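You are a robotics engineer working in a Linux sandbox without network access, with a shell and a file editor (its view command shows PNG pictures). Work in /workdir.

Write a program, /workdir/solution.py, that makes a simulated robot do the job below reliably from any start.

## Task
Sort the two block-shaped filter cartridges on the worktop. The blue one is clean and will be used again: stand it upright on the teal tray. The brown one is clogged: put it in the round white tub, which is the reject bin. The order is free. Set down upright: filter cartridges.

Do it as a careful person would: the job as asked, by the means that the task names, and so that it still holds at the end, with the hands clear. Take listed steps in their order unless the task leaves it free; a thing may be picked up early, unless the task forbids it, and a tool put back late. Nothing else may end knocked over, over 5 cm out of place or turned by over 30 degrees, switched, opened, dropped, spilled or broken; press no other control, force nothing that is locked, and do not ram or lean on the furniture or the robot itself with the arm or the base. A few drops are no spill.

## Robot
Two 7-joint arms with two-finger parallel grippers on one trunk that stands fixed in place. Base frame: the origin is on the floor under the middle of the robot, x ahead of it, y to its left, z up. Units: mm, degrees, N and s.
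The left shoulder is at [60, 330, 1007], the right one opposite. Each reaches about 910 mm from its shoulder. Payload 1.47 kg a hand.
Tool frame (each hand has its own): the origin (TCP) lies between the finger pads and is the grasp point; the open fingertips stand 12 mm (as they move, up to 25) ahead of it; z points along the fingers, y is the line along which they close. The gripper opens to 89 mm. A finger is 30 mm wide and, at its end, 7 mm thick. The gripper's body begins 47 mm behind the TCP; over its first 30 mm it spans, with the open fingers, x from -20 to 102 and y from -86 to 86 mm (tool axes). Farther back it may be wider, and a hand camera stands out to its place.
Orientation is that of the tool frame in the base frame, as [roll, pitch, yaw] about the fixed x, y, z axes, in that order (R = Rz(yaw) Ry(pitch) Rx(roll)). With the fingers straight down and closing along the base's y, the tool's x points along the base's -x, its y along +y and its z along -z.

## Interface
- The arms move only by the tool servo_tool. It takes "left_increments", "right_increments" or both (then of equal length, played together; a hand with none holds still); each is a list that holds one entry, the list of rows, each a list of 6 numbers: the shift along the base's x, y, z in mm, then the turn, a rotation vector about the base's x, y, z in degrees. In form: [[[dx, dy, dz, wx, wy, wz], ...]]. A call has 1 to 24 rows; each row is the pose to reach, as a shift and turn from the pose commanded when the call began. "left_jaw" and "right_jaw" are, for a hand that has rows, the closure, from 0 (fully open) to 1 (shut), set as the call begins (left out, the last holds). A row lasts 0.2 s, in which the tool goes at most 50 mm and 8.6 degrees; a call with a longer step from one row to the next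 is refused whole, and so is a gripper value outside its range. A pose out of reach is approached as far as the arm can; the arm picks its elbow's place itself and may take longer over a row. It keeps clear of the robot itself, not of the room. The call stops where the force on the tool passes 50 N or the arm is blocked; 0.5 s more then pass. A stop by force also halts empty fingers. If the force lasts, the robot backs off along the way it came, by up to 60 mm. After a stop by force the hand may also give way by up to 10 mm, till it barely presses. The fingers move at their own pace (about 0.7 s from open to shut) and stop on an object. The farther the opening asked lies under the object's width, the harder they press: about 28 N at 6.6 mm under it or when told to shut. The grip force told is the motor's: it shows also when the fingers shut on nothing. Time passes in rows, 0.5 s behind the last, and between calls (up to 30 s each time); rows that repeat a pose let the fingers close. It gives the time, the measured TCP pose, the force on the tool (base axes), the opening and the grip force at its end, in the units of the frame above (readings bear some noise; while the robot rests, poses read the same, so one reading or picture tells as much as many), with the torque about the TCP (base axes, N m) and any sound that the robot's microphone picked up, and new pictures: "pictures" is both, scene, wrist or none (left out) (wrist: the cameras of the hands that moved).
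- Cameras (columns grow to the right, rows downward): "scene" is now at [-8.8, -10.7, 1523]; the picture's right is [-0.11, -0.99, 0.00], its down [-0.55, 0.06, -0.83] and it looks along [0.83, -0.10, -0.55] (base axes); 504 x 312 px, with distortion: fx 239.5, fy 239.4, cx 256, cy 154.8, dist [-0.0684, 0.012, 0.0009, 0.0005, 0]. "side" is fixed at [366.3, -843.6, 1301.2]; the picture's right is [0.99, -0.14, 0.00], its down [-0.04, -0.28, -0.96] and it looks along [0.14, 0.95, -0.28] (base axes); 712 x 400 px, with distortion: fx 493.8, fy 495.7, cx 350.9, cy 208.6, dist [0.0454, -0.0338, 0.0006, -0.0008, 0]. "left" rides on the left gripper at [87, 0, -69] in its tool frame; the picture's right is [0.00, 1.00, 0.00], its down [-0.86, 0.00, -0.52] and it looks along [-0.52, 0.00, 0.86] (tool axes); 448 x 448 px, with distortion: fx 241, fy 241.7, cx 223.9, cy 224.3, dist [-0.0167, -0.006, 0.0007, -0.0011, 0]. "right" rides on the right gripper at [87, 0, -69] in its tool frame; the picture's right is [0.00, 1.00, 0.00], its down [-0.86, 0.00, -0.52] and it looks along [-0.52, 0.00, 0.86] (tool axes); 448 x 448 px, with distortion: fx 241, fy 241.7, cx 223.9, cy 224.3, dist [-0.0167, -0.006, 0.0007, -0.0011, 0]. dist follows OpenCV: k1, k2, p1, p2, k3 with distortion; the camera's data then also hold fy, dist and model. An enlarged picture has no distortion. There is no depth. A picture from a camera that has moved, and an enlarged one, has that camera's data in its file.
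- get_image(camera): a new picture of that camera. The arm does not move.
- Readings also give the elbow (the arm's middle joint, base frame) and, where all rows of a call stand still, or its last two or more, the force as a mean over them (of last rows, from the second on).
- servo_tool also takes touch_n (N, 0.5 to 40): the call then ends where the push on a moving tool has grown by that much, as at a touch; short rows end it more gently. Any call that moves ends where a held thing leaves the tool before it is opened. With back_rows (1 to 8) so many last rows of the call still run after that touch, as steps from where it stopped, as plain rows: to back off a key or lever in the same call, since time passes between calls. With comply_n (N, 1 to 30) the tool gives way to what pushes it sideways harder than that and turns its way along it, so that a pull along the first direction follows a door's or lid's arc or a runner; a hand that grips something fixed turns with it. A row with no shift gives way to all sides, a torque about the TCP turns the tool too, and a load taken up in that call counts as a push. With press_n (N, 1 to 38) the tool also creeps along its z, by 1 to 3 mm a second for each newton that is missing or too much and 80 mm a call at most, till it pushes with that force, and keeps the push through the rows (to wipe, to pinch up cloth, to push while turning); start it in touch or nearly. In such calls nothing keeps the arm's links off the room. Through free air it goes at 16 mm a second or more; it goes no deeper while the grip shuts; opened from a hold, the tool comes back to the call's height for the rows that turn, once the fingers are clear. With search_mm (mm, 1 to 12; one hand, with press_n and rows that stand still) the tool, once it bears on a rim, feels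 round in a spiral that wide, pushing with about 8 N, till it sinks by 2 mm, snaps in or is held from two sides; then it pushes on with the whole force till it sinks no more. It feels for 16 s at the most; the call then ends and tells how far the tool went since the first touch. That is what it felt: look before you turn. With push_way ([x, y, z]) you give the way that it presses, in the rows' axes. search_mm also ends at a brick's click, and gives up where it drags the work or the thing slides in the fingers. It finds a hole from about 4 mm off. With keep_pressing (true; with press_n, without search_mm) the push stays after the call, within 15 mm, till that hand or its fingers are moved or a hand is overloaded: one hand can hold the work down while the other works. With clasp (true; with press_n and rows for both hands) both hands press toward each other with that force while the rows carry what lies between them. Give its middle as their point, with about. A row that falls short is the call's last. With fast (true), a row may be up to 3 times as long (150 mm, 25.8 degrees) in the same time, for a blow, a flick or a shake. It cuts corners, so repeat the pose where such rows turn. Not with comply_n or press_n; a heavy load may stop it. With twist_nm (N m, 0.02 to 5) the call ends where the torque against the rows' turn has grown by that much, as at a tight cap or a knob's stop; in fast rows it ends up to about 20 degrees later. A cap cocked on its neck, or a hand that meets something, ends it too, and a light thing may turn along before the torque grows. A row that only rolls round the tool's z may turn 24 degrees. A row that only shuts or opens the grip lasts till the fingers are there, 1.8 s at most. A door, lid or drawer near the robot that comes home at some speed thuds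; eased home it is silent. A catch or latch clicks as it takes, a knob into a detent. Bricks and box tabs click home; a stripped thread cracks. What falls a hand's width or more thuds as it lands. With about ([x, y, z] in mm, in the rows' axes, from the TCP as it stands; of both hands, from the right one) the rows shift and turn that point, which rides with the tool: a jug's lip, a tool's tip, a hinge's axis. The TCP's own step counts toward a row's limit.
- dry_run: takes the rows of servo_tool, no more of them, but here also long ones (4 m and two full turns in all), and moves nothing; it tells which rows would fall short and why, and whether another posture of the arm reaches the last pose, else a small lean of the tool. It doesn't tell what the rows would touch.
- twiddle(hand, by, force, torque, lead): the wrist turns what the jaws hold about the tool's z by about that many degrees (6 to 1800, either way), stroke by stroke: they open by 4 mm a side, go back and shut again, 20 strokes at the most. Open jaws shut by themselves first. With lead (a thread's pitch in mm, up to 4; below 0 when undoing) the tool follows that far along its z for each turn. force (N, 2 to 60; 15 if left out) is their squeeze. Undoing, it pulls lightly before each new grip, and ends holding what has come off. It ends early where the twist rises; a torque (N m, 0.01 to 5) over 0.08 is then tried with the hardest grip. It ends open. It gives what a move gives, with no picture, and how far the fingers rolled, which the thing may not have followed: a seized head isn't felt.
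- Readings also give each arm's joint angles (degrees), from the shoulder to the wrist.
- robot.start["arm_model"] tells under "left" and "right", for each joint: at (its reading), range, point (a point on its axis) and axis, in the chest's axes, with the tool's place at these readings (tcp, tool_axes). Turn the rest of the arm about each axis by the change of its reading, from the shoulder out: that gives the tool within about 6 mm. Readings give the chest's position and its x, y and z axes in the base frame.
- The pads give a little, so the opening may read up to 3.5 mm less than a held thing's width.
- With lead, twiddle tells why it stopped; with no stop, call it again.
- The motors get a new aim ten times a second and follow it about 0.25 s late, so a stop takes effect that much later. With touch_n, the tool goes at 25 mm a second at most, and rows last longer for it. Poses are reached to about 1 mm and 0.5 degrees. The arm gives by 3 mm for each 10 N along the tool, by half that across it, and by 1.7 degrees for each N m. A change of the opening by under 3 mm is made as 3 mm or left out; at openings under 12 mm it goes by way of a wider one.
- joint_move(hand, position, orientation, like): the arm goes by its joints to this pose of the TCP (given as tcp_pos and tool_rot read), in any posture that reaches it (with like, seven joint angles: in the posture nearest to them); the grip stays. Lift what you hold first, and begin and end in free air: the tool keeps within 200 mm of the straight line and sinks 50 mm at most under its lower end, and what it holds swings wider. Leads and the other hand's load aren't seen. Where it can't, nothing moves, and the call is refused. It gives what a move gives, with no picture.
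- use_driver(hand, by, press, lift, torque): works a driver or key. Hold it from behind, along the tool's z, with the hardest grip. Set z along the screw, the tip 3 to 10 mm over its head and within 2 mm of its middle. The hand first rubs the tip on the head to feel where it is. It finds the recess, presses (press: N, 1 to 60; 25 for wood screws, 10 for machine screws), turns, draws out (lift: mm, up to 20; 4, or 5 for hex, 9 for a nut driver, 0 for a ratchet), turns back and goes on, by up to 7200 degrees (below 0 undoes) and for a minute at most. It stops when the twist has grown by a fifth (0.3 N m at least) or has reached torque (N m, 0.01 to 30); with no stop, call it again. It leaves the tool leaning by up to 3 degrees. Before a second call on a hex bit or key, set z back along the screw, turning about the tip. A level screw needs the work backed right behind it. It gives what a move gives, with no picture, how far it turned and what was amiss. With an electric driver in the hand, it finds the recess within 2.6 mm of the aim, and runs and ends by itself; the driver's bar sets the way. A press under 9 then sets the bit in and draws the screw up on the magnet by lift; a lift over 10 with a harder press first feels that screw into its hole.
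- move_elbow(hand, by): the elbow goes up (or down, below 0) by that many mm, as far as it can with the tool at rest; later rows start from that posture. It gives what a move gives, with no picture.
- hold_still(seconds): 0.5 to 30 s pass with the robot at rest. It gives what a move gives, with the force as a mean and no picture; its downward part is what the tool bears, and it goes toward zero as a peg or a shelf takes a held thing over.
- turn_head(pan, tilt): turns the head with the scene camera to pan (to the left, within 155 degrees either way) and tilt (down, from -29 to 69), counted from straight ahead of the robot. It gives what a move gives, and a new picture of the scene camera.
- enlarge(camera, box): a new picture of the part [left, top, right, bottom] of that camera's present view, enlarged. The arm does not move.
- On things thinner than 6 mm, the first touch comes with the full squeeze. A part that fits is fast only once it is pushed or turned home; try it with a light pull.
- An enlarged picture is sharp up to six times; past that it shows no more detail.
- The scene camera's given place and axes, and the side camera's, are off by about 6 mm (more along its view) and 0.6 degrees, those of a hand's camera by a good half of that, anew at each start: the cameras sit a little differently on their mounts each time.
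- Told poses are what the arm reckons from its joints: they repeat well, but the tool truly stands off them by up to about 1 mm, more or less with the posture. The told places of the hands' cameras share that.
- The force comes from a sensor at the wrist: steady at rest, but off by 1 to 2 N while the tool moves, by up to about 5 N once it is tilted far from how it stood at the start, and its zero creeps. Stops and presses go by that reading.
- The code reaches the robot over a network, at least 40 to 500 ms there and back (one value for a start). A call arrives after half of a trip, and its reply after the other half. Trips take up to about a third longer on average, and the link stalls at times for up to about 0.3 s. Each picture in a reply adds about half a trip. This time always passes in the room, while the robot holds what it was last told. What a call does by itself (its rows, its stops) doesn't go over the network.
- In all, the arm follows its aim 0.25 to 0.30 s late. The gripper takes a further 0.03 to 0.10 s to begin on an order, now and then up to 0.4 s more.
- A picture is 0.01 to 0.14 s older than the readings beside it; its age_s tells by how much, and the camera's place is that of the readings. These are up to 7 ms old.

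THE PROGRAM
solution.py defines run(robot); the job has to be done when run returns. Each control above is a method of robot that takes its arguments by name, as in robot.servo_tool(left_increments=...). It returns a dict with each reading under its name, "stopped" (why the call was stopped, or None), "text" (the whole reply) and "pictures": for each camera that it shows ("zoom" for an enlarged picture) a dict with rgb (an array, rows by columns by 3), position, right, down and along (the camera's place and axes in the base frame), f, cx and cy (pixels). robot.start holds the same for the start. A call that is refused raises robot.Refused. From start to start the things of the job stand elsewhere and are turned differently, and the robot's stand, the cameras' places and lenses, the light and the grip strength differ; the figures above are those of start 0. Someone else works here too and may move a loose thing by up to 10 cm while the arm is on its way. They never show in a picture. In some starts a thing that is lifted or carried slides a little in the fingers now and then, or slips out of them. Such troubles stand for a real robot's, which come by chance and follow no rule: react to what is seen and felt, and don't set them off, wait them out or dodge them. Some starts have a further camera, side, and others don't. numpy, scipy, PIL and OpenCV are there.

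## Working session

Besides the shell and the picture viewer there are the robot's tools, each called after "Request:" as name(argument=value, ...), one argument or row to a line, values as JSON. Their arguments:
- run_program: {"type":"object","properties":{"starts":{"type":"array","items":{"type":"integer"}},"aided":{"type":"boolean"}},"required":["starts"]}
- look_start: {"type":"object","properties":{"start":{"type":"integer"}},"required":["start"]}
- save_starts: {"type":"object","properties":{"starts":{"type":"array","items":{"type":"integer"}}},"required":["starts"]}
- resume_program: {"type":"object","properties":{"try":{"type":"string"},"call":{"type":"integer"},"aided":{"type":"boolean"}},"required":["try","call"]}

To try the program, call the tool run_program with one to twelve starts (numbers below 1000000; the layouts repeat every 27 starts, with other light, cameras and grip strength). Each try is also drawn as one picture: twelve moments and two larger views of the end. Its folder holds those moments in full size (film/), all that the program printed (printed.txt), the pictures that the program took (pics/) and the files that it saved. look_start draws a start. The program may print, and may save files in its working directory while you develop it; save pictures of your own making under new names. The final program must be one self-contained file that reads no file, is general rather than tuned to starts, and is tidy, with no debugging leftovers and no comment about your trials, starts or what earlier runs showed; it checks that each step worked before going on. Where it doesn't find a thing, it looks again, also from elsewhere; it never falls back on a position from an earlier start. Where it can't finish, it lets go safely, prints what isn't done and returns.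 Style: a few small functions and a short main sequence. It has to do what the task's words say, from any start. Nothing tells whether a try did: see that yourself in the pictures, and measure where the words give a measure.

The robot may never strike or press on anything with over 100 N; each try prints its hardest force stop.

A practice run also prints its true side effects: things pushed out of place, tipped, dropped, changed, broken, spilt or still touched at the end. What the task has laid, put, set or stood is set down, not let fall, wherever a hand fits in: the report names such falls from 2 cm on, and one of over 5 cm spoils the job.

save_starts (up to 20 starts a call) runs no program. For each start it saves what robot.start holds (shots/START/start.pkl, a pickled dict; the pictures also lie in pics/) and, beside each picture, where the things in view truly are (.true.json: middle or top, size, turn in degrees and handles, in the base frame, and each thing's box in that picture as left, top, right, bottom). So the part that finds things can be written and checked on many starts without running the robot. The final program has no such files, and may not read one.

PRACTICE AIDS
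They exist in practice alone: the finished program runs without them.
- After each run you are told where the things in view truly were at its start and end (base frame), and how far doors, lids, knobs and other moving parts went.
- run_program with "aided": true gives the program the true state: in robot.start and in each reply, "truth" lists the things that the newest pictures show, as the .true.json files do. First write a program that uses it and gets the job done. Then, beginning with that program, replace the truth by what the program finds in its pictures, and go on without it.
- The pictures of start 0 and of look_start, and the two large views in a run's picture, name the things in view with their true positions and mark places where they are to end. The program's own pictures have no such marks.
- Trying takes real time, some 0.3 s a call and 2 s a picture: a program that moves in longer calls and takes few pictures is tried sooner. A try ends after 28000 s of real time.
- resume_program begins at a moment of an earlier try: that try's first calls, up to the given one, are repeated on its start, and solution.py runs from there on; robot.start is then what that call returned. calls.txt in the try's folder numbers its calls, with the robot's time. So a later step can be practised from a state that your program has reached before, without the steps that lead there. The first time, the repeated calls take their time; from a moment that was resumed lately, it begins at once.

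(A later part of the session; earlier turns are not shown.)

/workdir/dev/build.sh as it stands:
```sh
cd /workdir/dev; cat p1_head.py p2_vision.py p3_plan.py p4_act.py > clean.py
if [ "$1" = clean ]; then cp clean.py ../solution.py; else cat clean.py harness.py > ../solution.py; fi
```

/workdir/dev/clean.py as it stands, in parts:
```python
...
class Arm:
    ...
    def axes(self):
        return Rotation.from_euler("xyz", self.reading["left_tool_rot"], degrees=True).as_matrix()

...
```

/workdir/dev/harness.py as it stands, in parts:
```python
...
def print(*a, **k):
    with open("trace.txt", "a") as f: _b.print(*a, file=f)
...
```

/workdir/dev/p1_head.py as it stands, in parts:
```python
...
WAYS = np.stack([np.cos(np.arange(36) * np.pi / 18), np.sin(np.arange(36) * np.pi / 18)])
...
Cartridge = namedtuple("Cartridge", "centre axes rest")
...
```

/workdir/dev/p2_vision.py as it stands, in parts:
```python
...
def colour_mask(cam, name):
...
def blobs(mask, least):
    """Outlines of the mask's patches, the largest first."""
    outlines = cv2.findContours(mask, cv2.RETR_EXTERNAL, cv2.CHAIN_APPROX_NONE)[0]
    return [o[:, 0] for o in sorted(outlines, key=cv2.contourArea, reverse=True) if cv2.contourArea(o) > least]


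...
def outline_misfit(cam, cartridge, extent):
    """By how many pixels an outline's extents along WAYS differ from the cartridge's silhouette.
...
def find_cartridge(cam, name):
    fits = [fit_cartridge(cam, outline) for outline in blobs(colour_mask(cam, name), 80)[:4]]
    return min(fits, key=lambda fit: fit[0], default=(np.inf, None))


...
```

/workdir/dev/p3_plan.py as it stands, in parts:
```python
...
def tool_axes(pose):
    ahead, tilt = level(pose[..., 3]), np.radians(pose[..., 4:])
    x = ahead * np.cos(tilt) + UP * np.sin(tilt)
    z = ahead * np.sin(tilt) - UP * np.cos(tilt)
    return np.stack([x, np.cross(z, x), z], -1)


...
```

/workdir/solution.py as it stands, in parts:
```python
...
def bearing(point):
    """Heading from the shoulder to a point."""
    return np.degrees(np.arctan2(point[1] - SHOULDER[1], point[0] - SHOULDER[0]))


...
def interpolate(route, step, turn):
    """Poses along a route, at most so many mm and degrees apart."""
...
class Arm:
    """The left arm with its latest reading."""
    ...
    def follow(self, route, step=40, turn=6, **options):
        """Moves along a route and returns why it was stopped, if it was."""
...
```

```bash
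cd /workdir && for s in 5 6 7; do echo == $s; sed -e 's/ T \[[^]]*\]//' -e 's/; the commanded.*//' -e 's/ F \[[^]]*\]//' runs/006_start$s/trace.txt | grep -v TRUTH | cut -c1-170 | head -34; done; head -30 runs/006_start7/calls.txt | cut -c1-150
```

```text
== 5
  9.2 servo [ 311  321 1291] J [ 19 -30 -20  88  11 118 -80] E [ -30  381 1286] o 88.8 0.1 
  13.0 servo [ 380  420 1249] J [-16 -49  -4 124   9  69 -21] E [-120  282 1239] o 88.8 0.0 
   look  blue upright [-2. -5.  0.] -1 tub [-5. -4.] tray [10.6  4.5] brown upright [-3.9 -3.9  0. ] 0
  22.2 servo [ 406  333 1095] J [-82 -50  64 107  14 102  96] E [  79  117 1214] o 56.0 0.1 
   look [tub MISSING] blue upright [ 6.5 -1.2  0. ] 0
  25.3 servo [ 409  345 1045] J [-82 -51  67 115  16  95  97] E [  79  110 1206] o 56.0 0.0 
  28.4 servo [405 352 995] J [-81 -53  70 123  19  88  97] E [  74  101 1196] o 56.0 0.0 
  30.5 servo [404 352 995] J [-81 -53  70 123  20  88  97] E [  74  102 1197] o 34.0 27.9 
  32.4 servo [ 408  348 1030] J [-82 -52  68 118  17  92  97] E [  77  107 1203] o 34.0 27.9 
  37.7 servo [ 514  117 1044] J [-62 -41  79 111  15  64  59] E [  18  141 1233] o 34.0 28.2 
  42.7 servo [ 626 -124 1045] J [-110  -36  135   76   34   50  -18] E [ 164  154 1223] o 34.0 28.1 
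   look  tray [-6.3 -0.6]
  44.8 servo [ 608 -128 1019] J [-106  -35  134   82   35   45  -19] E [ 151  152 1227] o 34.0 28.2 
  48.2 servo [ 609 -129 1001] J [-107  -35  136   84   35   42  -20] E [ 154  152 1226] o 34.0 28.0 stopped in row 13 (left hand): the force on the tool changed by as muc
  50.1 servo [ 609 -129 1001] J [-107  -35  136   84   35   42  -20] E [ 154  152 1226] o 56.0 0.1 
  52.0 servo [ 609 -128 1095] J [-108  -34  132   72   32   56  -16] E [ 156  161 1232] o 56.0 0.1 
  53.9 servo [ 508  -45 1170] J [-97  16 136 125 -41   8  32] E [  91  377 1299] o 56.0 0.0 
   look  blue upright [-5.9 -0.9 -5. ] -1
  57.0 servo [ 431  224 1213] J [-120   56  156  134  -43   58   32] E [ -29  530 1209] o 56.0 0.1 stopped in row 10 (left hand): the arm was blocked (forearm on somethin
stopped in row 10 (left hand): the arm was blocked (forearm on something outside)
  58.5 servo [ 431  224 1214] J [-120   56  156  134  -43   58   32] E [ -29  530 1209] o 56.0 0.0 
  59.5 servo [ 431  224 1214] J [-120   57  156  134  -43   58   32] E [ -29  530 1208] o 56.0 0.1 
  61.4 servo [ 380  420 1250] J [-131   65  155  121  -41   84   22] E [ -84  530 1175] o 56.0 0.0 
   look  tub [-5. -4.] tray [10.9  3.7] brown upright [-4.  -3.4  0. ] -0
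  67.8 servo [ 509  350 1094] J [-133   12  149  112  -37   81   96] E [  68  361 1303] o 56.0 0.1 
   look [tub MISSING] brown upright [ 3.7 -5.   0. ] 1
  70.9 servo [ 519  358 1046] J [-132   10  145  117  -37   73   99] E [  77  356 1303] o 56.0 0.0 
  74.0 servo [522 366 995] J [-136    7  145  123  -38   65  101] E [  86  346 1303] o 56.0 0.1 
  76.3 servo [523 366 995] J [-135    7  145  123  -38   65  101] E [  86  346 1303] o 34.0 28.3 
  78.2 servo [ 520  360 1030] J [-133   10  145  119  -38   70   99] E [  77  355 1303] o 34.0 28.3 
  82.0 servo [ 551  338 1160] J [-130   19  150  114  -50   69   76] E [  45  388 1299] o 34.0 28.4 
  85.5 servo [ 602  300 1159] J [-126   29  131  130  -67   17   50] E [  26  444 1280] o 34.0 27.6 
   look  tub [-5. -4.]
  91.8 servo [ 732  294 1020] J [-46  31  60  94 -40  43  24] E [ 214  422 1245] o 34.0 28.5 
== 6
  9.6 servo [ 343  337 1246] J [ 32 -33 -29  97   5 109 -78] E [ -29  415 1278] o 88.9 0.0 
  13.4 servo [ 380  419 1250] J [ -6 -50  -9 124   2  68 -15] E [-129  317 1236] o 88.9 0.2 
   look  blue upright [-0.  -1.2  0. ] -1 tub [-2. -3.] brown upright [-0.3  0.5  0. ] 1 tray [ 3. 11.]
  20.3 servo [ 517  352 1095] J [ 31 -24 -41 124  21  57 -71] E [   7  403 1291] o 55.9 0.1 
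   look [tub MISSING] blue upright [-0.3 -2.3  0. ] -1
  23.8 servo [ 522  341 1044] J [ 33 -22 -42 130  24  49 -75] E [  18  399 1293] o 55.9 0.1 
  27.0 servo [530 333 995] J [ 36 -17 -46 134  31  43 -82] E [  40  391 1298] o 55.9 0.1 
  29.2 servo [530 333 995] J [ 36 -17 -46 134  31  43 -82] E [  40  391 1298] o 34.1 22.8 
  31.2 servo [ 525  338 1030] J [ 34 -20 -43 132  26  47 -77] E [  24  397 1295] o 34.1 23.2 
  33.0 servo [ 525  338 1120] J [ 31 -23 -39 120  21  59 -68] E [  12  397 1293] o 0.0 16.7 stopped in row 4 (left hand): the held thing left the tool
stopped in row 4 (left hand): the held thing left the tool
  35.4 servo [ 525  339 1120] J [ 31 -23 -39 120  21  59 -68] E [  13  397 1293] o 55.9 0.1 
  36.5 servo [ 525  338 1120] J [ 31 -23 -39 120  21  59 -68] E [  13  397 1293] o 55.9 0.0 
  39.2 servo [ 380  420 1250] J [ -5 -50 -10 124   1  68 -13] E [-131  323 1235] o 55.9 0.1 
   look  blue upright [-0.3 -2.   0. ] -1 tub [-2. -3.] brown upright [-0.3  0.4  0. ] 1 tray [ 3. 11.]
  46.3 servo [ 512  354 1096] J [ 32 -26 -41 125  19  57 -70] E [   0  408 1288] o 55.9 0.1 
   look [tub MISSING] blue upright [-0.5 -2.4  0. ] -1
  49.6 servo [ 518  344 1045] J [ 33 -23 -43 131  22  49 -73] E [  12  404 1291] o 55.9 0.1 
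  52.8 servo [525 336 994] J [ 37 -19 -47 136  29  41 -80] E [  33  399 1295] o 55.9 0.1 
  54.8 servo [525 336 995] J [ 37 -20 -47 136  29  41 -80] E [  32  399 1295] o 34.1 22.7 
  56.8 servo [ 520  341 1030] J [ 34 -22 -43 133  24  46 -75] E [  17  402 1292] o 34.1 21.8 
  60.8 servo [ 575  103 1125] J [ 42 -11 -21 120  28  33 -46] E [  67  349 1304] o 34.1 23.3 
  64.5 servo [ 645 -208 1125] J [ 55  34 -18  72  20  24 -12] E [ 189  171 1223] o 34.1 22.8 
   look  tray [ 0. -5.]
  67.6 servo [ 642 -223 1019] J [ 54  45 -17  61  17  38  -8] E [ 216  145 1180] o 34.1 22.8 
  70.0 servo [ 642 -224 1014] J [ 53  45 -16  62  17  37  -8] E [ 216  144 1180] o 34.1 22.9 stopped in row 7 (left hand): the force on the tool changed by as much as was
  71.9 servo [ 642 -223 1014] J [ 53  45 -16  62  18  36  -9] E [ 216  145 1180] o 55.9 0.0 
  73.9 servo [ 642 -223 1096] J [ 51  47 -17  45  15  52  -5] E [ 228  146 1171] o 55.9 0.1 
  75.7 servo [ 548 -134 1170] J [ 64   5 -20 109   8   6  -6] E [ 109  270 1294] o 55.9 0.1 
   look  blue upright [ 1.2 -4.6 -7. ] -0
  80.1 servo [ 382  415 1249] J [ 35 -59 -23 123 -30  76  13] E [-113  478 1199] o 55.9 0.1 
   look  tub [-2. -3.] brown upright [0.1 1.2 0. ] 2 tray [ 3. 10.]
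  85.6 servo [ 387  408 1244] J [ 33 -58 -23 123 -27  74   9] E [-114  467 1205] o 55.9 0.0 stopped in row 3 (left hand): the arm was blocked (forearm on something outsid
stopped in row 3 (left hand): the arm was blocked (forearm on something outside)
== 7
  8.9 servo [ 333  348 1271] J [ 36 -32 -31  91   3 114 -77] E [ -20  423 1278] o 88.8 0.0 
  12.6 servo [ 380  420 1250] J [ -3 -50 -10 124   0  68 -12] E [-132  330 1234] o 88.8 0.0 
   look  blue upright [-0.1 -0.8  0. ] -0 brown upright [1.1 1.2 0. ] -0 tub [-1.  1.] tray [  8.6 -14.1]
  20.3 servo [ 431  392 1096] J [-48 -30  44 121 -10  79  86] E [  11  221 1280] o 56.0 0.0 
   look [tub MISSING] blue upright [ 0.7 -0.8  0. ] -0
  23.2 servo [ 430  401 1044] J [-48 -30  45 129 -10  71  88] E [  11  221 1280] o 56.0 0.0 
  26.1 servo [430 410 995] J [-49 -28  46 136 -11  63  92] E [  20  226 1283] o 56.0 0.0 
  28.1 servo [430 410 995] J [-49 -28  47 136 -12  63  92] E [  20  226 1283] o 34.0 25.6 
  29.7 servo [ 430  404 1031] J [-49 -30  46 131 -10  69  89] E [  14  220 1280] o 34.0 25.9 
  34.6 servo [ 507  123 1125] J [-30 -24  57 114 -12  59  62] E [   3  245 1287] o 34.0 25.4 
  39.1 servo [ 599 -210 1124] J [  5  45  68  70 -61  48  28] E [ 277  262 1199] o 34.0 25.1 
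   look  tray [0.3 0. ]
  42.5 servo [ 621 -196 1020] J [ 13  55  62  59 -57  60  22] E [ 297  229 1156] o 34.0 25.8 
  44.7 servo [ 621 -196 1012] J [ 12  55  62  62 -58  58  23] E [ 298  233 1157] o 34.0 25.5 stopped in row 8 (left hand): the force on the tool changed by as much as was
  46.6 servo [ 621 -196 1012] J [ 12  55  62  61 -57  58  23] E [ 299  232 1156] o 56.0 0.1 
  48.3 servo [ 620 -198 1095] J [  4  46  63  72 -61  44  29] E [ 281  266 1195] o 56.0 0.1 
  50.0 servo [ 526 -108 1170] J [-47  20  95 111 -60  16  44] E [ 165  365 1283] o 56.0 0.1 
   look  blue upright [ 0.5 -0.1 -5. ] -0
  53.1 servo [ 464   86 1199] J [-94  46 143 130 -60  48  44] E [  79  513 1241] o 56.0 0.1 stopped in row 7 (left hand): the arm was blocked (forearm on something outsid
stopped in row 7 (left hand): the arm was blocked (forearm on something outside)
  54.6 servo [ 464   86 1199] J [-94  46 143 130 -60  48  44] E [  79  513 1241] o 56.0 0.0 
  55.4 servo [ 464   86 1199] J [-94  46 143 130 -60  47  45] E [  79  515 1240] o 56.0 0.1 
  57.3 servo [ 451  108 1203] J [-102   47  149  132  -54   49   41] E [  50  515 1240] o 56.0 0.1 stopped in row 3 (left hand): the arm was blocked (forearm on something
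stopped in row 3 (left hand): the arm was blocked (forearm on something outside)
  58.8 servo [ 451  108 1202] J [-102   47  148  132  -54   49   41] E [  50  515 1240] o 56.0 0.0 
  59.6 servo [ 451  108 1203] J [-101   47  148  132  -54   48   41] E [  51  517 1238] o 56.0 0.1 
  61.5 servo [ 444  119 1213] J [-102   48  150  130  -53   53   40] E [  47  520 1235] o 56.0 0.0 stopped in row 3 (left hand): the arm was blocked (forearm on something
stopped in row 3 (left hand): the arm was blocked (forearm on something outside)
  62.9 servo [ 444  119 1214] J [-102   48  150  130  -53   53   40] E [  47  521 1235] o 56.0 0.0 
  63.8 servo [ 444  118 1213] J [-102   49  150  131  -52   52   41] E [  47  522 1234] o 56.0 0.1 
  65.6 servo [ 439  123 1223] J [-101   49  152  129  -51   56   40] E [  47  522 1234] o 56.0 0.1 stopped in row 2 (left hand): the arm was blocked (forearm on something
1 3.8 s servo_tool
2 5.0 s turn_head
3 8.9 s servo_tool
4 12.6 s servo_tool
5 12.7 s get_image
6 14.6 s get_image
7 16.4 s dry_run
8 20.3 s servo_tool
9 20.4 s get_image
10 23.2 s servo_tool
11 26.1 s servo_tool
12 28.1 s servo_tool
13 28.2 s get_image
14 29.7 s servo_tool
15 34.6 s servo_tool
16 39.1 s servo_tool
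17 39.3 s get_image
18 42.5 s servo_tool
19 44.7 s servo_tool
20 46.6 s servo_tool
21 48.3 s servo_tool
22 50.0 s servo_tool
23 50.1 s get_image
24 53.1 s servo_tool
25 54.6 s servo_tool
26 55.4 s servo_tool
27 57.3 s servo_tool
28 58.8 s servo_tool
29 59.6 s servo_tool
30 61.5 s servo_tool
```

```bash
cd /workdir/dev && cat sheet.py && cat > held.py <<'EOF'
import pickle,sys,cv2,numpy as np
from scipy.spatial.transform import Rotation
np.set_printoptions(suppress=True,precision=1,linewidth=200)
def items():
    import glob
    for f in sorted(glob.glob('../runs/*/log.pkl')):
        L=pickle.load(open(f,'rb'))
        for i,r in enumerate(L):
            if 'left' in r['pictures'] and 28<r.get('left_opening',0)<40:
                tcp=np.array(r['left_tcp_pos'])
                n=min(('blue','brown'),key=lambda n:np.linalg.norm(np.array(r['known'].get(n,[[0,0,0]])[0])-tcp))
                yield f.split('/')[2],i,n,r
if __name__=='__main__':
  for run,i,n,r in items():
    R=Rotation.from_euler('xyz',r['left_tool_rot'],degrees=True).as_matrix()
    k=r['known'][n]
    print(run,i,n,n in r['now'],np.array(r['left_tcp_pos']).round(),'tilt',round(np.degrees(np.arccos(-R[2,2]))),'held',R.T@(np.array(k[0])-r['left_tcp_pos']),k[2])
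EOF
python held.py
```

```text
import sys,glob,cv2,numpy as np
d,pat=sys.argv[1],sys.argv[2]; g=sorted(glob.glob(f'/workdir/runs/{d}/pics/*_{pat}.png'))
if len(sys.argv)>3: g=[g[int(i)] for i in sys.argv[3].split(',')]
W=int(sys.argv[4]) if len(sys.argv)>4 else 280
ims=[]
for i,f in enumerate(g):
    im=cv2.imread(f); im=cv2.resize((255*(im/255.)**.75).astype(np.uint8),(W,W*im.shape[0]//im.shape[1]),interpolation=cv2.INTER_AREA); cv2.putText(im,f'{i}:'+f.split('/')[-1][:3],(3,16),0,.5,(0,0,255),1); ims.append(im)
n=min(1400//W,len(ims))
while len(ims)%n: ims.append(0*ims[0])
cv2.imwrite('/workdir/dev/a.png',np.vstack([np.hstack(ims[i:i+n]) for i in range(0,len(ims),n)]))Traceback (most recent call last):
  File "/workdir/dev/held.py", line 14, in <module>
    for run,i,n,r in items():
                     ~~~~~^^
  File "/workdir/dev/held.py", line 9, in items
    if 'left' in r['pictures'] and 28<r.get('left_opening',0)<40:
                 ~^^^^^^^^^^^^
TypeError: tuple indices must be integers or slices, not str
```

```bash
cd /workdir/dev && sed -i "s#runs/\*/log.pkl#runs/00[5-9]*/log.pkl#" held.py && python held.py | awk '{print NR-1, $0}'
```

```text
Traceback (most recent call last):
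  File "/workdir/dev/held.py", line 17, in <module>
    print(run,i,n,n in r['now'],np.array(r['left_tcp_pos']).round(),'tilt',round(np.degrees(np.arccos(-R[2,2]))),'held',R.T@(np.array(k[0])-r['left_tcp_pos']),k[2])
                       ~^^^^^^^
KeyError: 'now'
```

```bash
cd /workdir/dev && sed -i "s#runs/00\[5-9\]\*/log.pkl#runs/006*/log.pkl#" held.py && python held.py | awk '{print NR-1, $0}'
```

```text
0 006_start1 7 blue True [ 464.  470. 1030.] tilt 25 held [-5.5  0.2 35.7] 0
1 006_start1 8 blue True [ 552.  259. 1125.] tilt 38 held [-5.3 -0.3 35.7] 13
2 006_start1 9 blue True [ 667.  -14. 1125.] tilt 55 held [-5.8  0.7 35.7] 30
3 006_start1 12 blue True [ 667.  -12. 1019.] tilt 25 held [-5.4  0.1 36.2] 0
4 006_start1 13 blue True [ 667.  -13. 1004.] tilt 25 held [-8.2  0.1 39.6] 0
5 006_start1 21 brown True [ 498.  314. 1029.] tilt 25 held [-7.4  0.3 36.6] 1
6 006_start1 22 brown True [ 579.  423. 1161.] tilt 55 held [-10.   -0.6  41.4] 30
7 006_start1 24 brown True [ 709.  446. 1019.] tilt 25 held [-19.9  -0.5  48.5] 4
8 006_start1 25 brown True [ 709.  446. 1019.] tilt 25 held [-20.    0.4  49. ] 3
9 006_start3 7 blue True [ 401.  163. 1030.] tilt 15 held [-7.7 -0.2 33.2] 1
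10 006_start3 8 blue True [ 469. -160. 1045.] tilt 15 held [-9.2 -0.2 38.1] 1
11 006_start3 11 blue True [ 472. -160. 1019.] tilt 15 held [-9.2  0.2 38.2] 1
12 006_start3 12 blue True [ 472. -160. 1004.] tilt 15 held [-8.8  0.7 37.1] 1
13 006_start3 20 brown True [ 547.  323. 1030.] tilt 30 held [-11.5  -0.7  33.8] 0
14 006_start3 21 brown True [ 576.  298. 1160.] tilt 40 held [-11.9   0.3  34.6] 10
15 006_start3 22 brown True [ 638.  250. 1160.] tilt 60 held [-14.4   0.1  36.7] 30
16 006_start3 24 brown True [ 772.  227. 1020.] tilt 30 held [-15.8  -0.   39.5] 0
17 006_start3 25 brown True [ 772.  228. 1008.] tilt 30 held [-17.1  -0.2  40.3] 1
18 006_start4 7 blue True [ 536.  425. 1030.] tilt 38 held [-12.9  -0.5  35. ] 1
19 006_start4 8 blue True [ 584.  310. 1159.] tilt 49 held [-12.5   0.6  34.8] 11
20 006_start4 9 blue True [ 737.   63. 1160.] tilt 68 held [-13.1   1.8  34.7] 30
21 006_start4 12 blue True [ 736.   60. 1020.] tilt 38 held [-13.1   1.5  34.9] 1
22 006_start4 13 blue True [ 736.   61. 1001.] tilt 38 held [-13.   1.  35.] 0
23 006_start4 21 brown True [ 377.  208. 1030.] tilt 25 held [-19.2   0.3  68.1] 0
24 006_start4 22 brown True [ 599.  377. 1162.] tilt 55 held [-22.2   1.8  65.9] 25
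25 006_start5 7 blue True [ 408.  348. 1030.] tilt 30 held [-4.8  0.1 37.6] 0
26 006_start5 8 blue True [ 514.  117. 1044.] tilt 30 held [-5.4  0.6 37.9] 0
27 006_start5 9 blue True [ 626. -124. 1045.] tilt 30 held [-4.9  0.1 37.9] 0
28 006_start5 11 blue True [ 608. -128. 1019.] tilt 30 held [-4.9 -0.4 37.8] 0
29 006_start5 12 blue True [ 609. -129. 1001.] tilt 30 held [-5.1  0.1 38.4] 0
30 006_start5 20 brown True [ 520.  360. 1030.] tilt 30 held [-6.9  0.  36.5] 0
31 006_start5 21 brown True [ 551.  338. 1160.] tilt 41 held [-7.  -0.1 36.7] 11
32 006_start5 22 brown True [ 602.  300. 1159.] tilt 60 held [-6.6  0.2 37.1] 30
33 006_start5 24 brown True [ 732.  294. 1020.] tilt 30 held [-6.  -0.3 36.8] 0
34 006_start5 25 brown True [732. 293. 999.] tilt 30 held [-6.5  0.1 36.7] 0
35 006_start6 7 blue True [ 525.  338. 1030.] tilt 38 held [-14.3   0.1  33.1] 0
36 006_start6 15 blue True [ 520.  341. 1030.] tilt 38 held [-17.1  -0.3  37.9] 0
37 006_start6 16 blue True [ 575.  103. 1125.] tilt 45 held [-16.6  -0.1  37.8] 7
38 006_start6 17 blue True [ 645. -208. 1125.] tilt 53 held [-21.   -0.9  42.2] 14
39 006_start6 19 blue True [ 642. -223. 1019.] tilt 38 held [-21.1  -0.7  42. ] 1
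40 006_start6 20 blue True [ 642. -224. 1014.] tilt 38 held [-21.7  -1.   42.2] 0
41 006_start7 7 blue True [ 430.  404. 1031.] tilt 30 held [-9.   0.3 35.1] 1
42 006_start7 8 blue True [ 507.  123. 1125.] tilt 37 held [-11.9   0.5  39.6] 7
43 006_start7 9 blue True [ 599. -210. 1124.] tilt 45 held [-16.1   0.   43.6] 14
44 006_start7 11 blue True [ 621. -196. 1020.] tilt 30 held [-16.1   0.   44. ] 1
45 006_start7 12 blue True [ 621. -196. 1012.] tilt 30 held [-15.9   0.1  43.4] 1
46 006_start8 7 brown True [ 508.  296. 1031.] tilt 30 held [-26.   -0.2  66.6] 0
47 006_start8 15 blue True [ 334.  476. 1030.] tilt 25 held [-9.4  0.4 33.6] 0
48 006_start8 16 blue True [ 500.  176. 1045.] tilt 25 held [-9.7 -0.  33.9] 0
49 006_start8 17 blue True [ 666. -122. 1045.] tilt 25 held [-14.8   0.1  47.6] 3
50 006_start8 19 blue True [ 642. -138. 1018.] tilt 25 held [-14.3   0.3  47.9] 2
51 006_start8 20 blue True [ 642. -138. 1018.] tilt 25 held [-14.5   0.1  48.1] 3
52 006_start9 7 blue True [ 391.  286. 1030.] tilt 15 held [-5.2 -0.2 35.1] 0
53 006_start9 8 blue True [ 467.   82. 1124.] tilt 28 held [-5.1 -0.6 35.2] 13
54 006_start9 9 blue True [ 570. -190. 1125.] tilt 45 held [-5.4 -0.1 34.1] 30
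```

```bash
cd /workdir/dev && cat > hs.py <<'EOF'
import sys,cv2,numpy as np
from held import items
I=list(items()); ims=[]
for i in map(int,sys.argv[1].split(',')):
    im=I[i][3]['pictures']['left']['rgb'][:,:,::-1]
    im=(255*(im/255.)**.75).astype(np.uint8)[130:420,104:344]
    im=cv2.resize(im,None,fx=1.4,fy=1.4); cv2.putText(im,str(i),(3,16),0,.6,(0,0,255),2); ims.append(im)
cv2.imwrite('a.png',np.vstack([np.hstack(ims[i:i+4]) for i in range(0,len(ims),4)]))
EOF
python hs.py 5,7,23,24,35,46,49,20
```

```text
(no output)
```

View /workdir/dev/a.png

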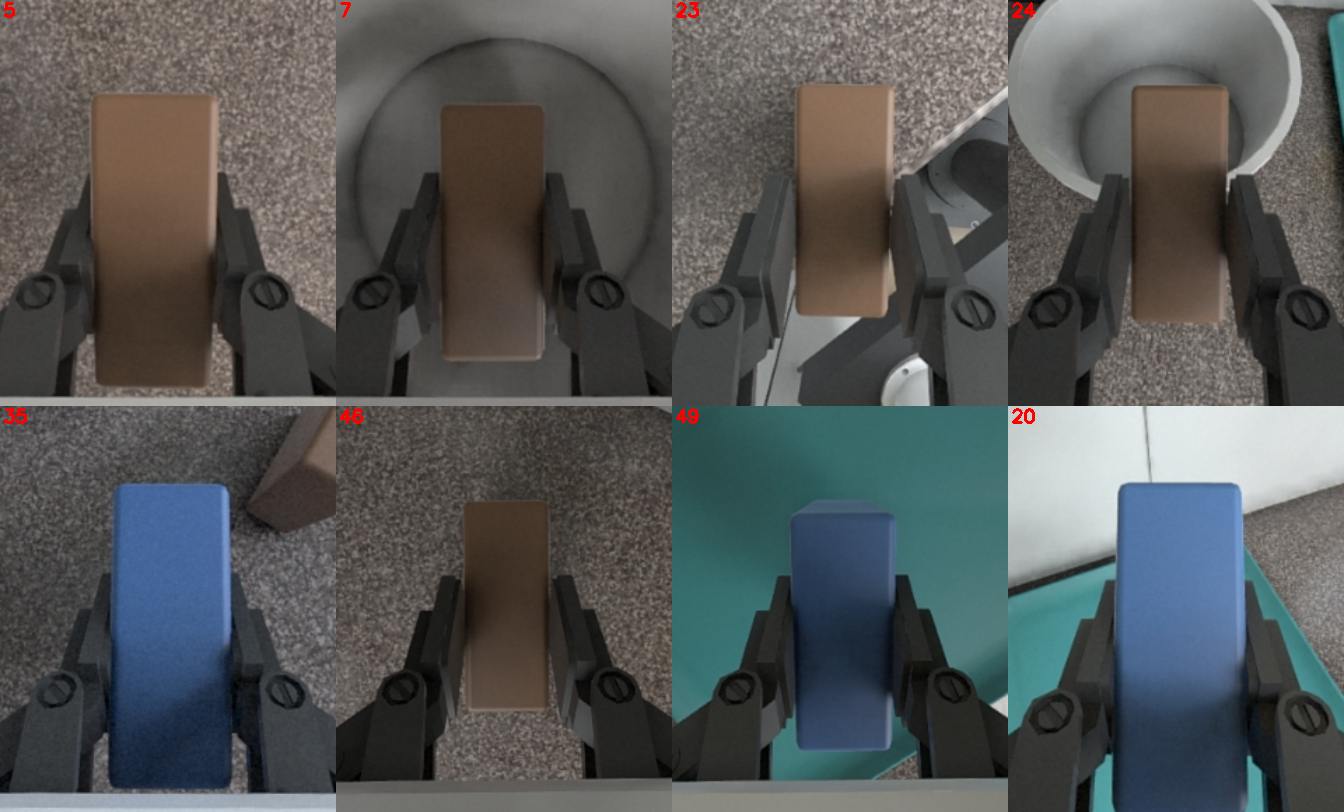

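```bash
cd /workdir/dev && cat > probe1.py <<'EOF'

def _run(robot):
    arm = Arm(robot); arm.heading = -40
    def up(by=100):
        arm.reading = robot.move_elbow(hand="left", by=by); print(arm.reading["text"][:200].replace("\n"," | "))
    up()
    up()
    for p in interpolate(np.array([arm.pose, [470,330,1200,0,35]]), 150, 30)[1:]:
        arm.follow([p]); up()
    for p in interpolate(np.array([arm.pose, [420,400,1150,-140,30]]), 150, 36)[1:]:
        arm.follow([p]); up()
    for p in interpolate(np.array([arm.pose, [420,400,1150,140,30]]), 150, 47)[1:]:
        arm.follow([p]); up()
    for p in interpolate(np.array([arm.pose, [600,-100,1150,-40,30]]), 150, 47)[1:]:
        arm.follow([p])
        arm.reading = robot.joint_move(hand="left", position=arm.reading["left_tcp_pos"], orientation=arm.reading["left_tool_rot"], like=[-float(bearing(p)),0,0,110,0,60,float(p[3]-bearing(p))])
        print(arm.reading["text"][:200].replace("\n"," | "))
EOF
sh build.sh; cat probe1.py >> ../solution.py
```

```text
(no output)
```

Request:
resume_program(
  try="006_start7",
  call=22,
  aided=true,
)

```text
start 7: the program ran to its end; ended at 110 s after 36 calls; force stops 0; side effects: none; picture: runs/007_start7/film.png
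truly, at the start (base frame, mm): filter cartridge middle [429.0, 420.0, 960.0], turned -88.0 degrees; meal tray middle [627.0, -203.0, 920.0], turned 178.0 degrees; clogged filter cartridge middle [413.0, 251.0, 960.0], turned 3.0 degrees; plastic tub middle [709.0, 187.0, 980.0], turned 141.0 degrees
truly, at the end (base frame, mm): filter cartridge middle [627.0, -202.0, 965.0], turned 137.0 degrees; meal tray middle [627.0, -203.0, 920.0], turned 178.0 degrees; clogged filter cartridge middle [413.0, 251.0, 960.0], turned 3.0 degrees; plastic tub middle [709.0, 187.0, 980.0], turned 141.0 degrees; crockery cupboard cutlery drawer middle [592.0, -25.0, 749.0], slid to 0.0 (shut 0.0, open 440.0)
truly, parts that move: coffee maker lid turns from 0 (shut) to 88 (open) degrees: -0 at the start, -0 to -0 on the way, -0 at the end; coffee maker power switch turns from 0 (shut) to 50 (open) degrees: -0 at the start, -0 to -0 on the way, -0 at the end; toaster browning dial turns from 0 (shut) to 250 (open) degrees: 100 at the start, 100 to 100 on the way, 100 at the end; toaster cancel button slides from 0 (shut) to 2 (open) mm: -0 at the start, -0 to -0 on the way, -0 at the end; toaster lever slides from 0 (shut) to 76 (open) mm: -0 at the start, -0 to -0 on the way, -0 at the end; crockery cupboard cutlery drawer slides from 0 (shut) to 440 (open) mm: 0 at the start, 0 to 0 on the way, 0 at the end
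```

```bash
cd /workdir && cat > dev/tr.sh <<'EOF'
sed -e 's/ T \[[^]]*\]//' -e 's/; the commanded.*//' -e 's/ F \[[^]]*\]//' -e 's/  */ /g' /workdir/runs/$1/trace.txt | cut -c1-${2:-190}
EOF
sh dev/tr.sh 007_start7 150 | sed -e 's/| t:.*//'
```

```text
 51.4 move_ [ 527 -107 1170] J [-54 9 98 115 -32 8 25] E [ 124 330 1298] o 56.0 0.1 
t: 51.4 | left_tcp_pos: [526.8, -107.4, 1169.9] | left_tool_rot: [179.5, -60.0, -43.1] | left_ft_force: [-0.1, 0.2, -0.2] | left_ft_torque: [0.04, 0.0
 52.4 move_ [ 527 -107 1170] J [-54 9 98 115 -33 8 25] E [ 124 330 1298] o 56.0 0.0 
t: 52.4 | left_tcp_pos: [526.8, -107.4, 1170.1] | left_tool_rot: [179.5, -60.0, -43.1] | left_ft_force: [-0.1, 0.2, -0.1] | left_ft_torque: [0.05, 0.0
 53.8 servo [ 507 38 1180] J [-92 31 135 124 -54 35 42] E [ 92 451 1277] o 56.0 0.0 
 55.1 move_ [ 508 38 1180] J [-113 24 151 126 -36 27 30] E [ 52 412 1293] o 56.0 0.0 
t: 55.1 | left_tcp_pos: [507.6, 38.3, 1180.4] | left_tool_rot: [-179.8, -51.8, -29.2] | left_ft_force: [0.0, 0.1, -0.2] | left_ft_torque: [0.04, 0.03,
 57.3 servo [ 489 184 1190] J [-122 39 153 128 -37 48 31] E [ 1 468 1264] o 56.0 0.0 
 58.4 move_ [ 489 184 1190] J [-132 36 160 129 -29 45 26] E [ -17 442 1272] o 56.0 0.1 
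t: 58.4 | left_tcp_pos: [489.4, 183.6, 1190.0] | left_tool_rot: [-180.0, -43.4, -14.4] | left_ft_force: [-0.1, 0.1, -0.2] | left_ft_torque: [0.04, 0.0
 59.8 servo [ 470 330 1200] J [-140 42 155 124 -28 63 22] E [ -51 450 1256] o 56.0 0.0 
 61.2 move_ [ 470 330 1199] J [-167 37 171 125 -9 57 7] E [ -71 369 1271] o 56.0 0.2 
t: 61.2 | left_tcp_pos: [470.1, 329.8, 1199.4] | left_tool_rot: [179.9, -34.7, -0.2] | left_ft_force: [0.0, -0.3, 0.0] | left_ft_torque: [0.05, 0.02, 
 63.2 servo [ 458 348 1188] J [-135 46 143 122 -13 66 -23] E [ -48 481 1240] o 56.0 0.0 
 64.6 move_ [ 457 347 1188] J [-169 35 162 122 13 66 -44] E [ -60 369 1276] o 56.0 0.0 
t: 64.6 | left_tcp_pos: [457.3, 347.3, 1187.8] | left_tool_rot: [180.0, -33.7, -35.1] | left_ft_force: [0.0, 0.0, 0.0] | left_ft_torque: [0.04, 0.03, 
 66.5 servo [ 446 365 1175] J [-141 31 135 109 10 84 -74] E [ -9 434 1277] o 56.0 0.2 
 67.7 move_ [ 445 365 1175] J [-159 24 145 108 19 87 -82] E [ -4 387 1292] o 56.0 0.1 
t: 67.7 | left_tcp_pos: [444.7, 365.0, 1174.6] | left_tool_rot: [179.9, -32.3, -69.8] | left_ft_force: [0.1, 0.3, -0.1] | left_ft_torque: [-0.01, 0.04
 70.3 servo [ 433 384 1162] J [-138 9 119 92 20 109 -118] E [ 76 378 1300] o 56.0 0.0 
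 71.3 move_ [ 433 384 1162] J [-138 9 119 92 20 109 -118] E [ 76 378 1300] o 56.0 0.1 
t: 71.3 | left_tcp_pos: [432.7, 383.7, 1162.5] | left_tool_rot: [-180.0, -31.5, -105.2] | left_ft_force: [0.2, 0.1, 0.1] | left_ft_torque: [0.05, 0.04
 73.1 servo [ 420 400 1150] J [-141 -9 114 81 17 124 -162] E [ 143 324 1293] o 56.0 0.1 
 74.1 move_ [ 420 400 1150] J [-141 -9 114 81 17 124 -162] E [ 143 324 1293] o 56.0 0.0 
t: 74.1 | left_tcp_pos: [420.1, 399.5, 1149.6] | left_tool_rot: [-179.7, -29.7, -140.1] | left_ft_force: [0.1, -0.1, 0.0] | left_ft_torque: [0.03, 0.0
 76.3 servo [ 420 400 1150] J [-142 21 127 102 12 100 -104] E [ 27 408 1292] o 56.0 0.2 
 77.4 move_ [ 420 400 1150] J [-154 16 135 101 16 101 -109] E [ 34 384 1299] o 56.0 0.0 
t: 77.4 | left_tcp_pos: [419.9, 400.1, 1149.7] | left_tool_rot: [179.8, -29.7, -93.2] | left_ft_force: [0.0, 0.1, 0.2] | left_ft_torque: [0.04, 0.02, 
 79.7 servo [ 420 399 1149] J [-150 43 143 123 -2 74 -50] E [ -73 442 1249] o 56.0 0.0 
 81.0 move_ [ 420 399 1149] J [-173 35 156 123 13 75 -64] E [ -64 366 1275] o 56.0 0.0 
t: 81.0 | left_tcp_pos: [420.1, 399.1, 1149.2] | left_tool_rot: [180.0, -29.8, -46.6] | left_ft_force: [-0.1, 0.2, -0.2] | left_ft_torque: [0.01, 0.01
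 83.2 servo [ 420 400 1150] J [-166 47 162 134 -14 61 1] E [-110 390 1244] o 56.0 0.1 
 84.3 move_ [ 420 400 1150] J [-174 45 167 134 -7 60 -4] E [-109 359 1250] o 56.0 0.0 
t: 84.3 | left_tcp_pos: [420.3, 399.7, 1150.2] | left_tool_rot: [-179.7, -29.8, -0.2] | left_ft_force: [-0.1, 0.0, 0.0] | left_ft_torque: [0.04, 0.01,
 86.6 servo [ 420 400 1150] J [-165 39 171 129 -31 73 59] E [ -77 376 1267] o 56.0 0.0 
 87.5 move_ [ 420 400 1150] J [-165 39 171 129 -31 73 59] E [ -77 376 1268] o 56.0 0.1 
t: 87.5 | left_tcp_pos: [419.6, 400.1, 1150.1] | left_tool_rot: [179.7, -30.0, 46.8] | left_ft_force: [-0.1, -0.2, 0.1] | left_ft_torque: [0.01, -0.01
 89.8 servo [ 420 400 1150] J [-140 22 157 110 -37 101 108] E [ 25 387 1297] o 56.0 0.1 
 90.8 move_ [ 420 400 1150] J [-140 22 157 110 -37 100 108] E [ 25 387 1297] o 56.0 0.0 
t: 90.8 | left_tcp_pos: [420.3, 399.9, 1149.7] | left_tool_rot: [179.9, -30.2, 93.3] | left_ft_force: [0.0, -0.3, 0.2] | left_ft_torque: [-0.01, -0.02
 93.0 servo [ 420 400 1150] J [-140 2 143 89 -20 116 139] E [ 106 333 1301] o 56.0 0.0 
 94.0 move_ [ 420 400 1150] J [-140 2 143 89 -20 116 138] E [ 106 333 1301] o 56.0 0.0 
t: 94.0 | left_tcp_pos: [420.4, 399.9, 1150.2] | left_tool_rot: [-180.0, -29.9, 140.0] | left_ft_force: [0.2, -0.2, 0.4] | left_ft_torque: [-0.01, -0.
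 96.2 servo [ 465 276 1150] J [-123 4 149 93 -28 105 117] E [ 96 324 1302] o 56.0 0.0 
 99.4 joint [ 465 276 1150] J [-14 -4 36 94 -24 103 114] E [ 87 305 1302] o 56.0 0.1 
t: 99.4 | left_tcp_pos: [465.1, 275.8, 1149.6] | left_tool_rot: [179.8, -29.8, 95.3] | left_ft_force: [-0.1, -0.5, 0.3] | left_ft_torque: [0.01, -0.04
 101.6 servo [ 510 150 1150] J [ -6 -3 41 95 -27 85 86] E [ 87 299 1302] o 56.0 0.0 
 102.7 joint [ 510 150 1150] J [ 9 -3 26 95 -28 85 87] E [ 89 302 1302] o 56.0 0.0 
t: 102.7 | left_tcp_pos: [509.9, 150.5, 1149.9] | left_tool_rot: [-179.8, -29.5, 50.0] | left_ft_force: [-0.1, -0.3, 0.2] | left_ft_torque: [0.03, -0.
 105.0 servo [ 555 24 1150] J [ 12 4 29 92 -25 64 52] E [ 119 292 1296] o 56.0 0.0 
 106.4 joint [ 555 24 1149] J [ 44 3 -6 92 -22 64 50] E [ 114 285 1296] o 56.0 0.1 
t: 106.4 | left_tcp_pos: [555.3, 24.3, 1149.3] | left_tool_rot: [-179.7, -29.9, 4.8] | left_ft_force: [0.0, 0.2, 0.1] | left_ft_torque: [0.0, 0.02, 0.
 108.7 servo [ 600 -100 1152] J [37 21 2 71 0 58 -1] E [ 183 236 1261] o 56.0 0.0 
 109.6 joint [ 600 -99 1152] J [37 21 2 70 0 58 -1] E [ 183 236 1261] o 56.0 0.1 
t: 109.6 | left_tcp_pos: [599.6, -99.4, 1151.8] | left_tool_rot: [-179.8, -30.1, -40.0] | left_ft_force: [0.1, 0.1, 0.0] | left_ft_torque: [0.02, 0.06
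```

```bash
cd /workdir/dev && cat > th.py <<'EOF'
exec(open('p1_head.py').read()+open('p2_vision.py').read()+open('p3_plan.py').read())
from held import items
import pickle,glob
np.set_printoptions(suppress=True,precision=1,linewidth=200)
def find_held(cam,name,held,tcp,axes,sel):
    outlines=blobs(colour_mask(cam,name),2500)
    if not outlines: return 9,held
    extent=(outlines[0]@WAYS).max(0)
    def misfit(c): return outline_misfit(cam,Cartridge(tcp+axes@c,axes@held.axes,held.rest),extent)[sel]
    f=least_squares(misfit,held.centre,loss='soft_l1')
    return np.sqrt(np.mean(f.fun**2)),held._replace(centre=f.x)
last=None;E={0:[],1:[]}
for j,(run,i,n,r) in enumerate(items()):
    R=Rotation.from_euler('xyz',r['left_tool_rot'],degrees=True).as_matrix(); tcp=np.array(r['left_tcp_pos'])
    if last!=(run,n) :
        t=np.degrees(np.arccos(-R[2,2])); p=np.array([0,0,995,0,t]); A=tool_axes(p)
        held=Cartridge(A.T@np.array([t*.3,0,-35]),A.T@np.eye(3),'upright'); last=(run,n)
    tr=R.T@(np.array(r['known'][n][0])-tcp)
    cam=dict(r['pictures']['left'])
    for k in ['position','right','down','along']: cam[k]=np.array(cam[k])
    o=[]
    for k,sel in enumerate([WAYS[1]<-.01,WAYS[1]<2]):
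        m,h=find_held(cam,n,held,tcp,R,sel); e=held.axes.T@(h.centre-tr); E[k].append(e); o.append(f'{m:4.1f} {e}')
    if j%3==0 or np.abs(E[0][-1]).max()>5 or np.abs(E[1][-1]).max()>5: print(j,run[4:],n,*o)
for k in E: print(np.mean(E[k],0),np.std(E[k],0),np.abs(E[k]).max(0))
print('near looks')
for f in sorted(glob.glob('../runs/006*/log.pkl')):
    for r in pickle.load(open(f,'rb')):
        if 'left' in r['pictures'] and r.get('left_opening',0)>50 and 1040<r['left_tcp_pos'][2]<1050:
            tcp=np.array(r['left_tcp_pos']); n=min(('blue','brown'),key=lambda n:np.linalg.norm(np.array(r['known'].get(n,[[0,0,0]])[0])-tcp))
            cam=dict(r['pictures']['left'])
            for k in ['position','right','down','along']: cam[k]=np.array(cam[k])
            m,c=find_cartridge(cam,n); yaw=np.degrees(np.arctan2(c.axes[0,1],-c.axes[1,1]))
            print(f[12:18],n,f'{m:.3f}',c.rest,c.centre-r['known'][n][0],round((yaw-r['known'][n][1]+90)%180-90))
EOF
python th.py
```

```text
0 start1 blue  0.2 [-1.4  4.4 -4.9]  2.6 [-1.4  4.1 -4.8]
3 start1 blue  0.2 [-1.3  3.2 -3.9]  1.3 [-1.7  3.2 -1.7]
5 start1 brown  0.2 [-1.9  3.9 -6.9]  1.4 [-2.4  3.9 -2.5]
6 start1 brown  0.2 [-1.8  3.  -2.9]  5.7 [-1.9  3.4 -2.6]
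7 start1 brown  0.1 [ 0.7  3.3 -8.2]  8.2 [ 0.3  3.9 -3.4]
8 start1 brown  0.1 [ 0.8  4.3 -8.2]  8.5 [ 0.4  4.9 -3.1]
9 start3 blue  0.2 [-0.  -3.6 -7.6]  6.4 [ -0.4  -2.5 -10.6]
10 start3 blue  0.4 [ 1.  -2.8 -8.5]  0.8 [ 0.9 -2.6 -5.4]
11 start3 blue  0.3 [ 1.1 -2.5 -8.2]  0.8 [ 0.8 -2.4 -5.3]
12 start3 blue  0.4 [ 1.6 -1.8 -8.6]  0.7 [ 1.4 -1.7 -6. ]
13 start3 brown  0.1 [ 1.5 -2.9 -7.9]  4.8 [  8.3  -4.2 -38.7]
14 start3 brown  0.1 [ 1.7 -2.  -7.3]  6.8 [  3.2  -1.6 -14.7]
15 start3 brown  0.1 [ 2.2 -2.9 -6.9]  2.7 [ 2.3 -2.3 -7.4]
16 start3 brown  0.2 [ 1.4 -3.1 -6.2]  8.2 [ 1.6 -2.6 -7.4]
17 start3 brown  0.2 [ 1.3 -3.  -5.3] 10.3 [ 1.7 -2.5 -8.1]
18 start4 blue  0.2 [-1.  -1.9  3.6]  1.0 [-1.7 -1.9  5.1]
21 start4 blue  0.1 [-0.9 -0.   4. ]  1.3 [-1.4  0.1  5.1]
22 start4 blue  0.3 [-0.7 -0.6  3.7]  1.2 [-1.5 -0.5  5.3]
24 start4 brown  0.2 [ 3.  -0.2  0.3]  1.2 [2.2 0.2 6.5]
25 start5 blue  0.2 [-5.9 -4.1 -5. ]  1.4 [-6.1 -4.1 -4.4]
27 start5 blue  0.2 [-5.4 -2.6 -4.6]  1.2 [-5.5 -2.7 -4.1]
28 start5 blue  0.2 [-5.2 -3.2 -4.5]  1.3 [-5.3 -3.4 -4.3]
29 start5 blue  0.1 [-5.3 -2.9 -3.6]  1.4 [-5.4 -3.1 -3.1]
30 start5 brown  0.2 [-4.2 -3.9 -6.5]  5.6 [ -0.4  -7.  -28.1]
31 start5 brown  0.1 [-3.8 -3.8 -6.2]  9.1 [ -2.8  -2.9 -12.7]
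32 start5 brown  0.1 [-4.3 -3.1 -5.3]  2.5 [-4.5 -3.  -4.6]
33 start5 brown  0.2 [-5.1 -3.6 -5. ]  4.0 [-4.8 -3.2 -6.9]
34 start5 brown  0.2 [-4.8 -2.8 -4.6]  4.5 [-4.5 -2.4 -6.4]
36 start6 blue  0.3 [ 1.4 -2.1 -3.2]  0.9 [ 1.3 -2.  -3.2]
37 start6 blue  0.7 [ 1.3 -1.9 -5.7]  1.1 [ 0.6 -1.8 -4.1]
39 start6 blue  0.1 [ 0.9 -1.9 -4.6]  1.0 [ 0.7 -1.8 -4. ]
42 start7 blue  0.1 [ 0.3  0.3 -5.8]  7.1 [ 0.4  0.6 -6.7]
43 start7 blue  0.3 [ 0.7  1.  -5.5]  0.7 [ 0.   0.8 -2.3]
45 start7 blue  0.2 [ 0.6  1.  -4.1]  0.7 [ 0.1  0.8 -2. ]
46 start8 brown  0.2 [  0.1  -0.6 -13.7]  7.6 [  0.   -1.4 -13.2]
47 start8 blue  0.1 [-1.2 -0.  -9.3]  1.9 [ -1.    0.3 -11.2]
48 start8 blue  0.1 [-1.6 -0.2 -8.9]  1.0 [ -1.4  -0.  -11.2]
49 start8 blue  1.7 [ -2.7  -0.4 -13.6]  1.6 [-3.3 -0.6 -9.7]
50 start8 blue  1.9 [ -3.1  -0.5 -12.9]  1.8 [-3.7 -0.7 -9.5]
51 start8 blue  1.8 [ -3.1  -0.6 -13.1]  1.7 [-3.7 -0.8 -9.2]
53 start9 blue  0.0 [ 0.1 -5.8  1.6]  0.7 [-0.3 -5.7  2.6]
54 start9 blue  0.1 [ 0.7 -5.7  0.3]  0.8 [ 0.4 -5.6  1.2]
[-0.9 -1.1 -4.9] [2.3 2.6 4.1] [ 5.9  5.8 13.7]
[-0.9 -1.  -4.9] [2.5 2.7 7.4] [ 8.3  7.  38.7]
near looks
start1 blue 0.013 upright [-4.1  1.2  0. ] 0
start1 brown 0.019 upright [1.1 3.5 0. ] 0
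start3 blue 0.017 upright [ 2.8 -2.   0. ] -1
start3 brown 0.044 upright [3.7 1.5 0. ] 0
start4 blue 0.012 upright [-2.5 -0.5  0. ] 0
start4 brown 0.043 upright [-1.7 -0.   0. ] 1
start5 blue 0.015 upright [ 5.8 -1.6  0. ] 0
start5 brown 0.044 upright [ 4.9 -4.2  0. ] 3
start6 blue 0.009 upright [-0.6 -2.2  0. ] -1
start6 blue 0.010 upright [-1.  -2.7  0. ] -1
start7 blue 0.010 upright [ 0.6 -1.   0. ] 0
start8 brown 0.045 upright [2.2 1.9 0. ] 2
start8 blue 0.024 upright [0.7 0.2 0. ] 1
start9 blue 0.007 upright [-1.  -5.1  0. ] 0
```

```bash
cd /workdir/dev && cat > tn.py <<'EOF'
exec(open('p1_head.py').read()+open('p2_vision.py').read()+open('p3_plan.py').read())
import pickle,glob
ims=[]
for s in (3,4,5,8):
    for r in pickle.load(open(f'../runs/006_start{s}/log.pkl','rb')):
        if 'left' in r['pictures'] and r.get('left_opening',0)>50 and 1040<r['left_tcp_pos'][2]<1050:
            tcp=np.array(r['left_tcp_pos']); n=min(('blue','brown'),key=lambda n:np.linalg.norm(np.array(r['known'].get(n,[[0,0,0]])[0])-tcp))
            if n!='brown': continue
            cam=r['pictures']['left']; im=(255*(cam['rgb'][:,:,::-1]/255.)**.75).astype(np.uint8).copy()
            im=cv2.resize(im,None,fx=2,fy=2)
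            for o in blobs(colour_mask(cam,n),80): cv2.polylines(im,[o*2],True,(0,255,0),1)
            ims.append(im[300:800,290:610])
            rgb=cv2.GaussianBlur(cam['rgb'].astype(np.float32),(0,0),2); print(s,[tuple(int(v) for v in rgb[y,224]) for y in range(200,350,18)])
cv2.imwrite('a.png',np.hstack(ims))
EOF
python tn.py
```

```text
3 [(83, 59, 42), (83, 59, 43), (83, 59, 44), (84, 61, 45), (88, 64, 49), (92, 68, 53), (98, 74, 59), (121, 105, 97), (107, 95, 88)]
4 [(121, 89, 67), (119, 87, 66), (109, 80, 59), (87, 63, 45), (84, 62, 44), (86, 63, 45), (95, 70, 52), (110, 83, 64), (172, 178, 177)]
5 [(70, 50, 38), (70, 50, 38), (68, 49, 37), (67, 49, 38), (71, 52, 42), (78, 58, 47), (80, 60, 50), (103, 84, 76), (92, 82, 80)]
8 [(52, 37, 26), (54, 39, 27), (54, 38, 27), (55, 40, 29), (58, 42, 30), (61, 45, 33), (65, 48, 37), (83, 67, 57), (75, 68, 63)]
```

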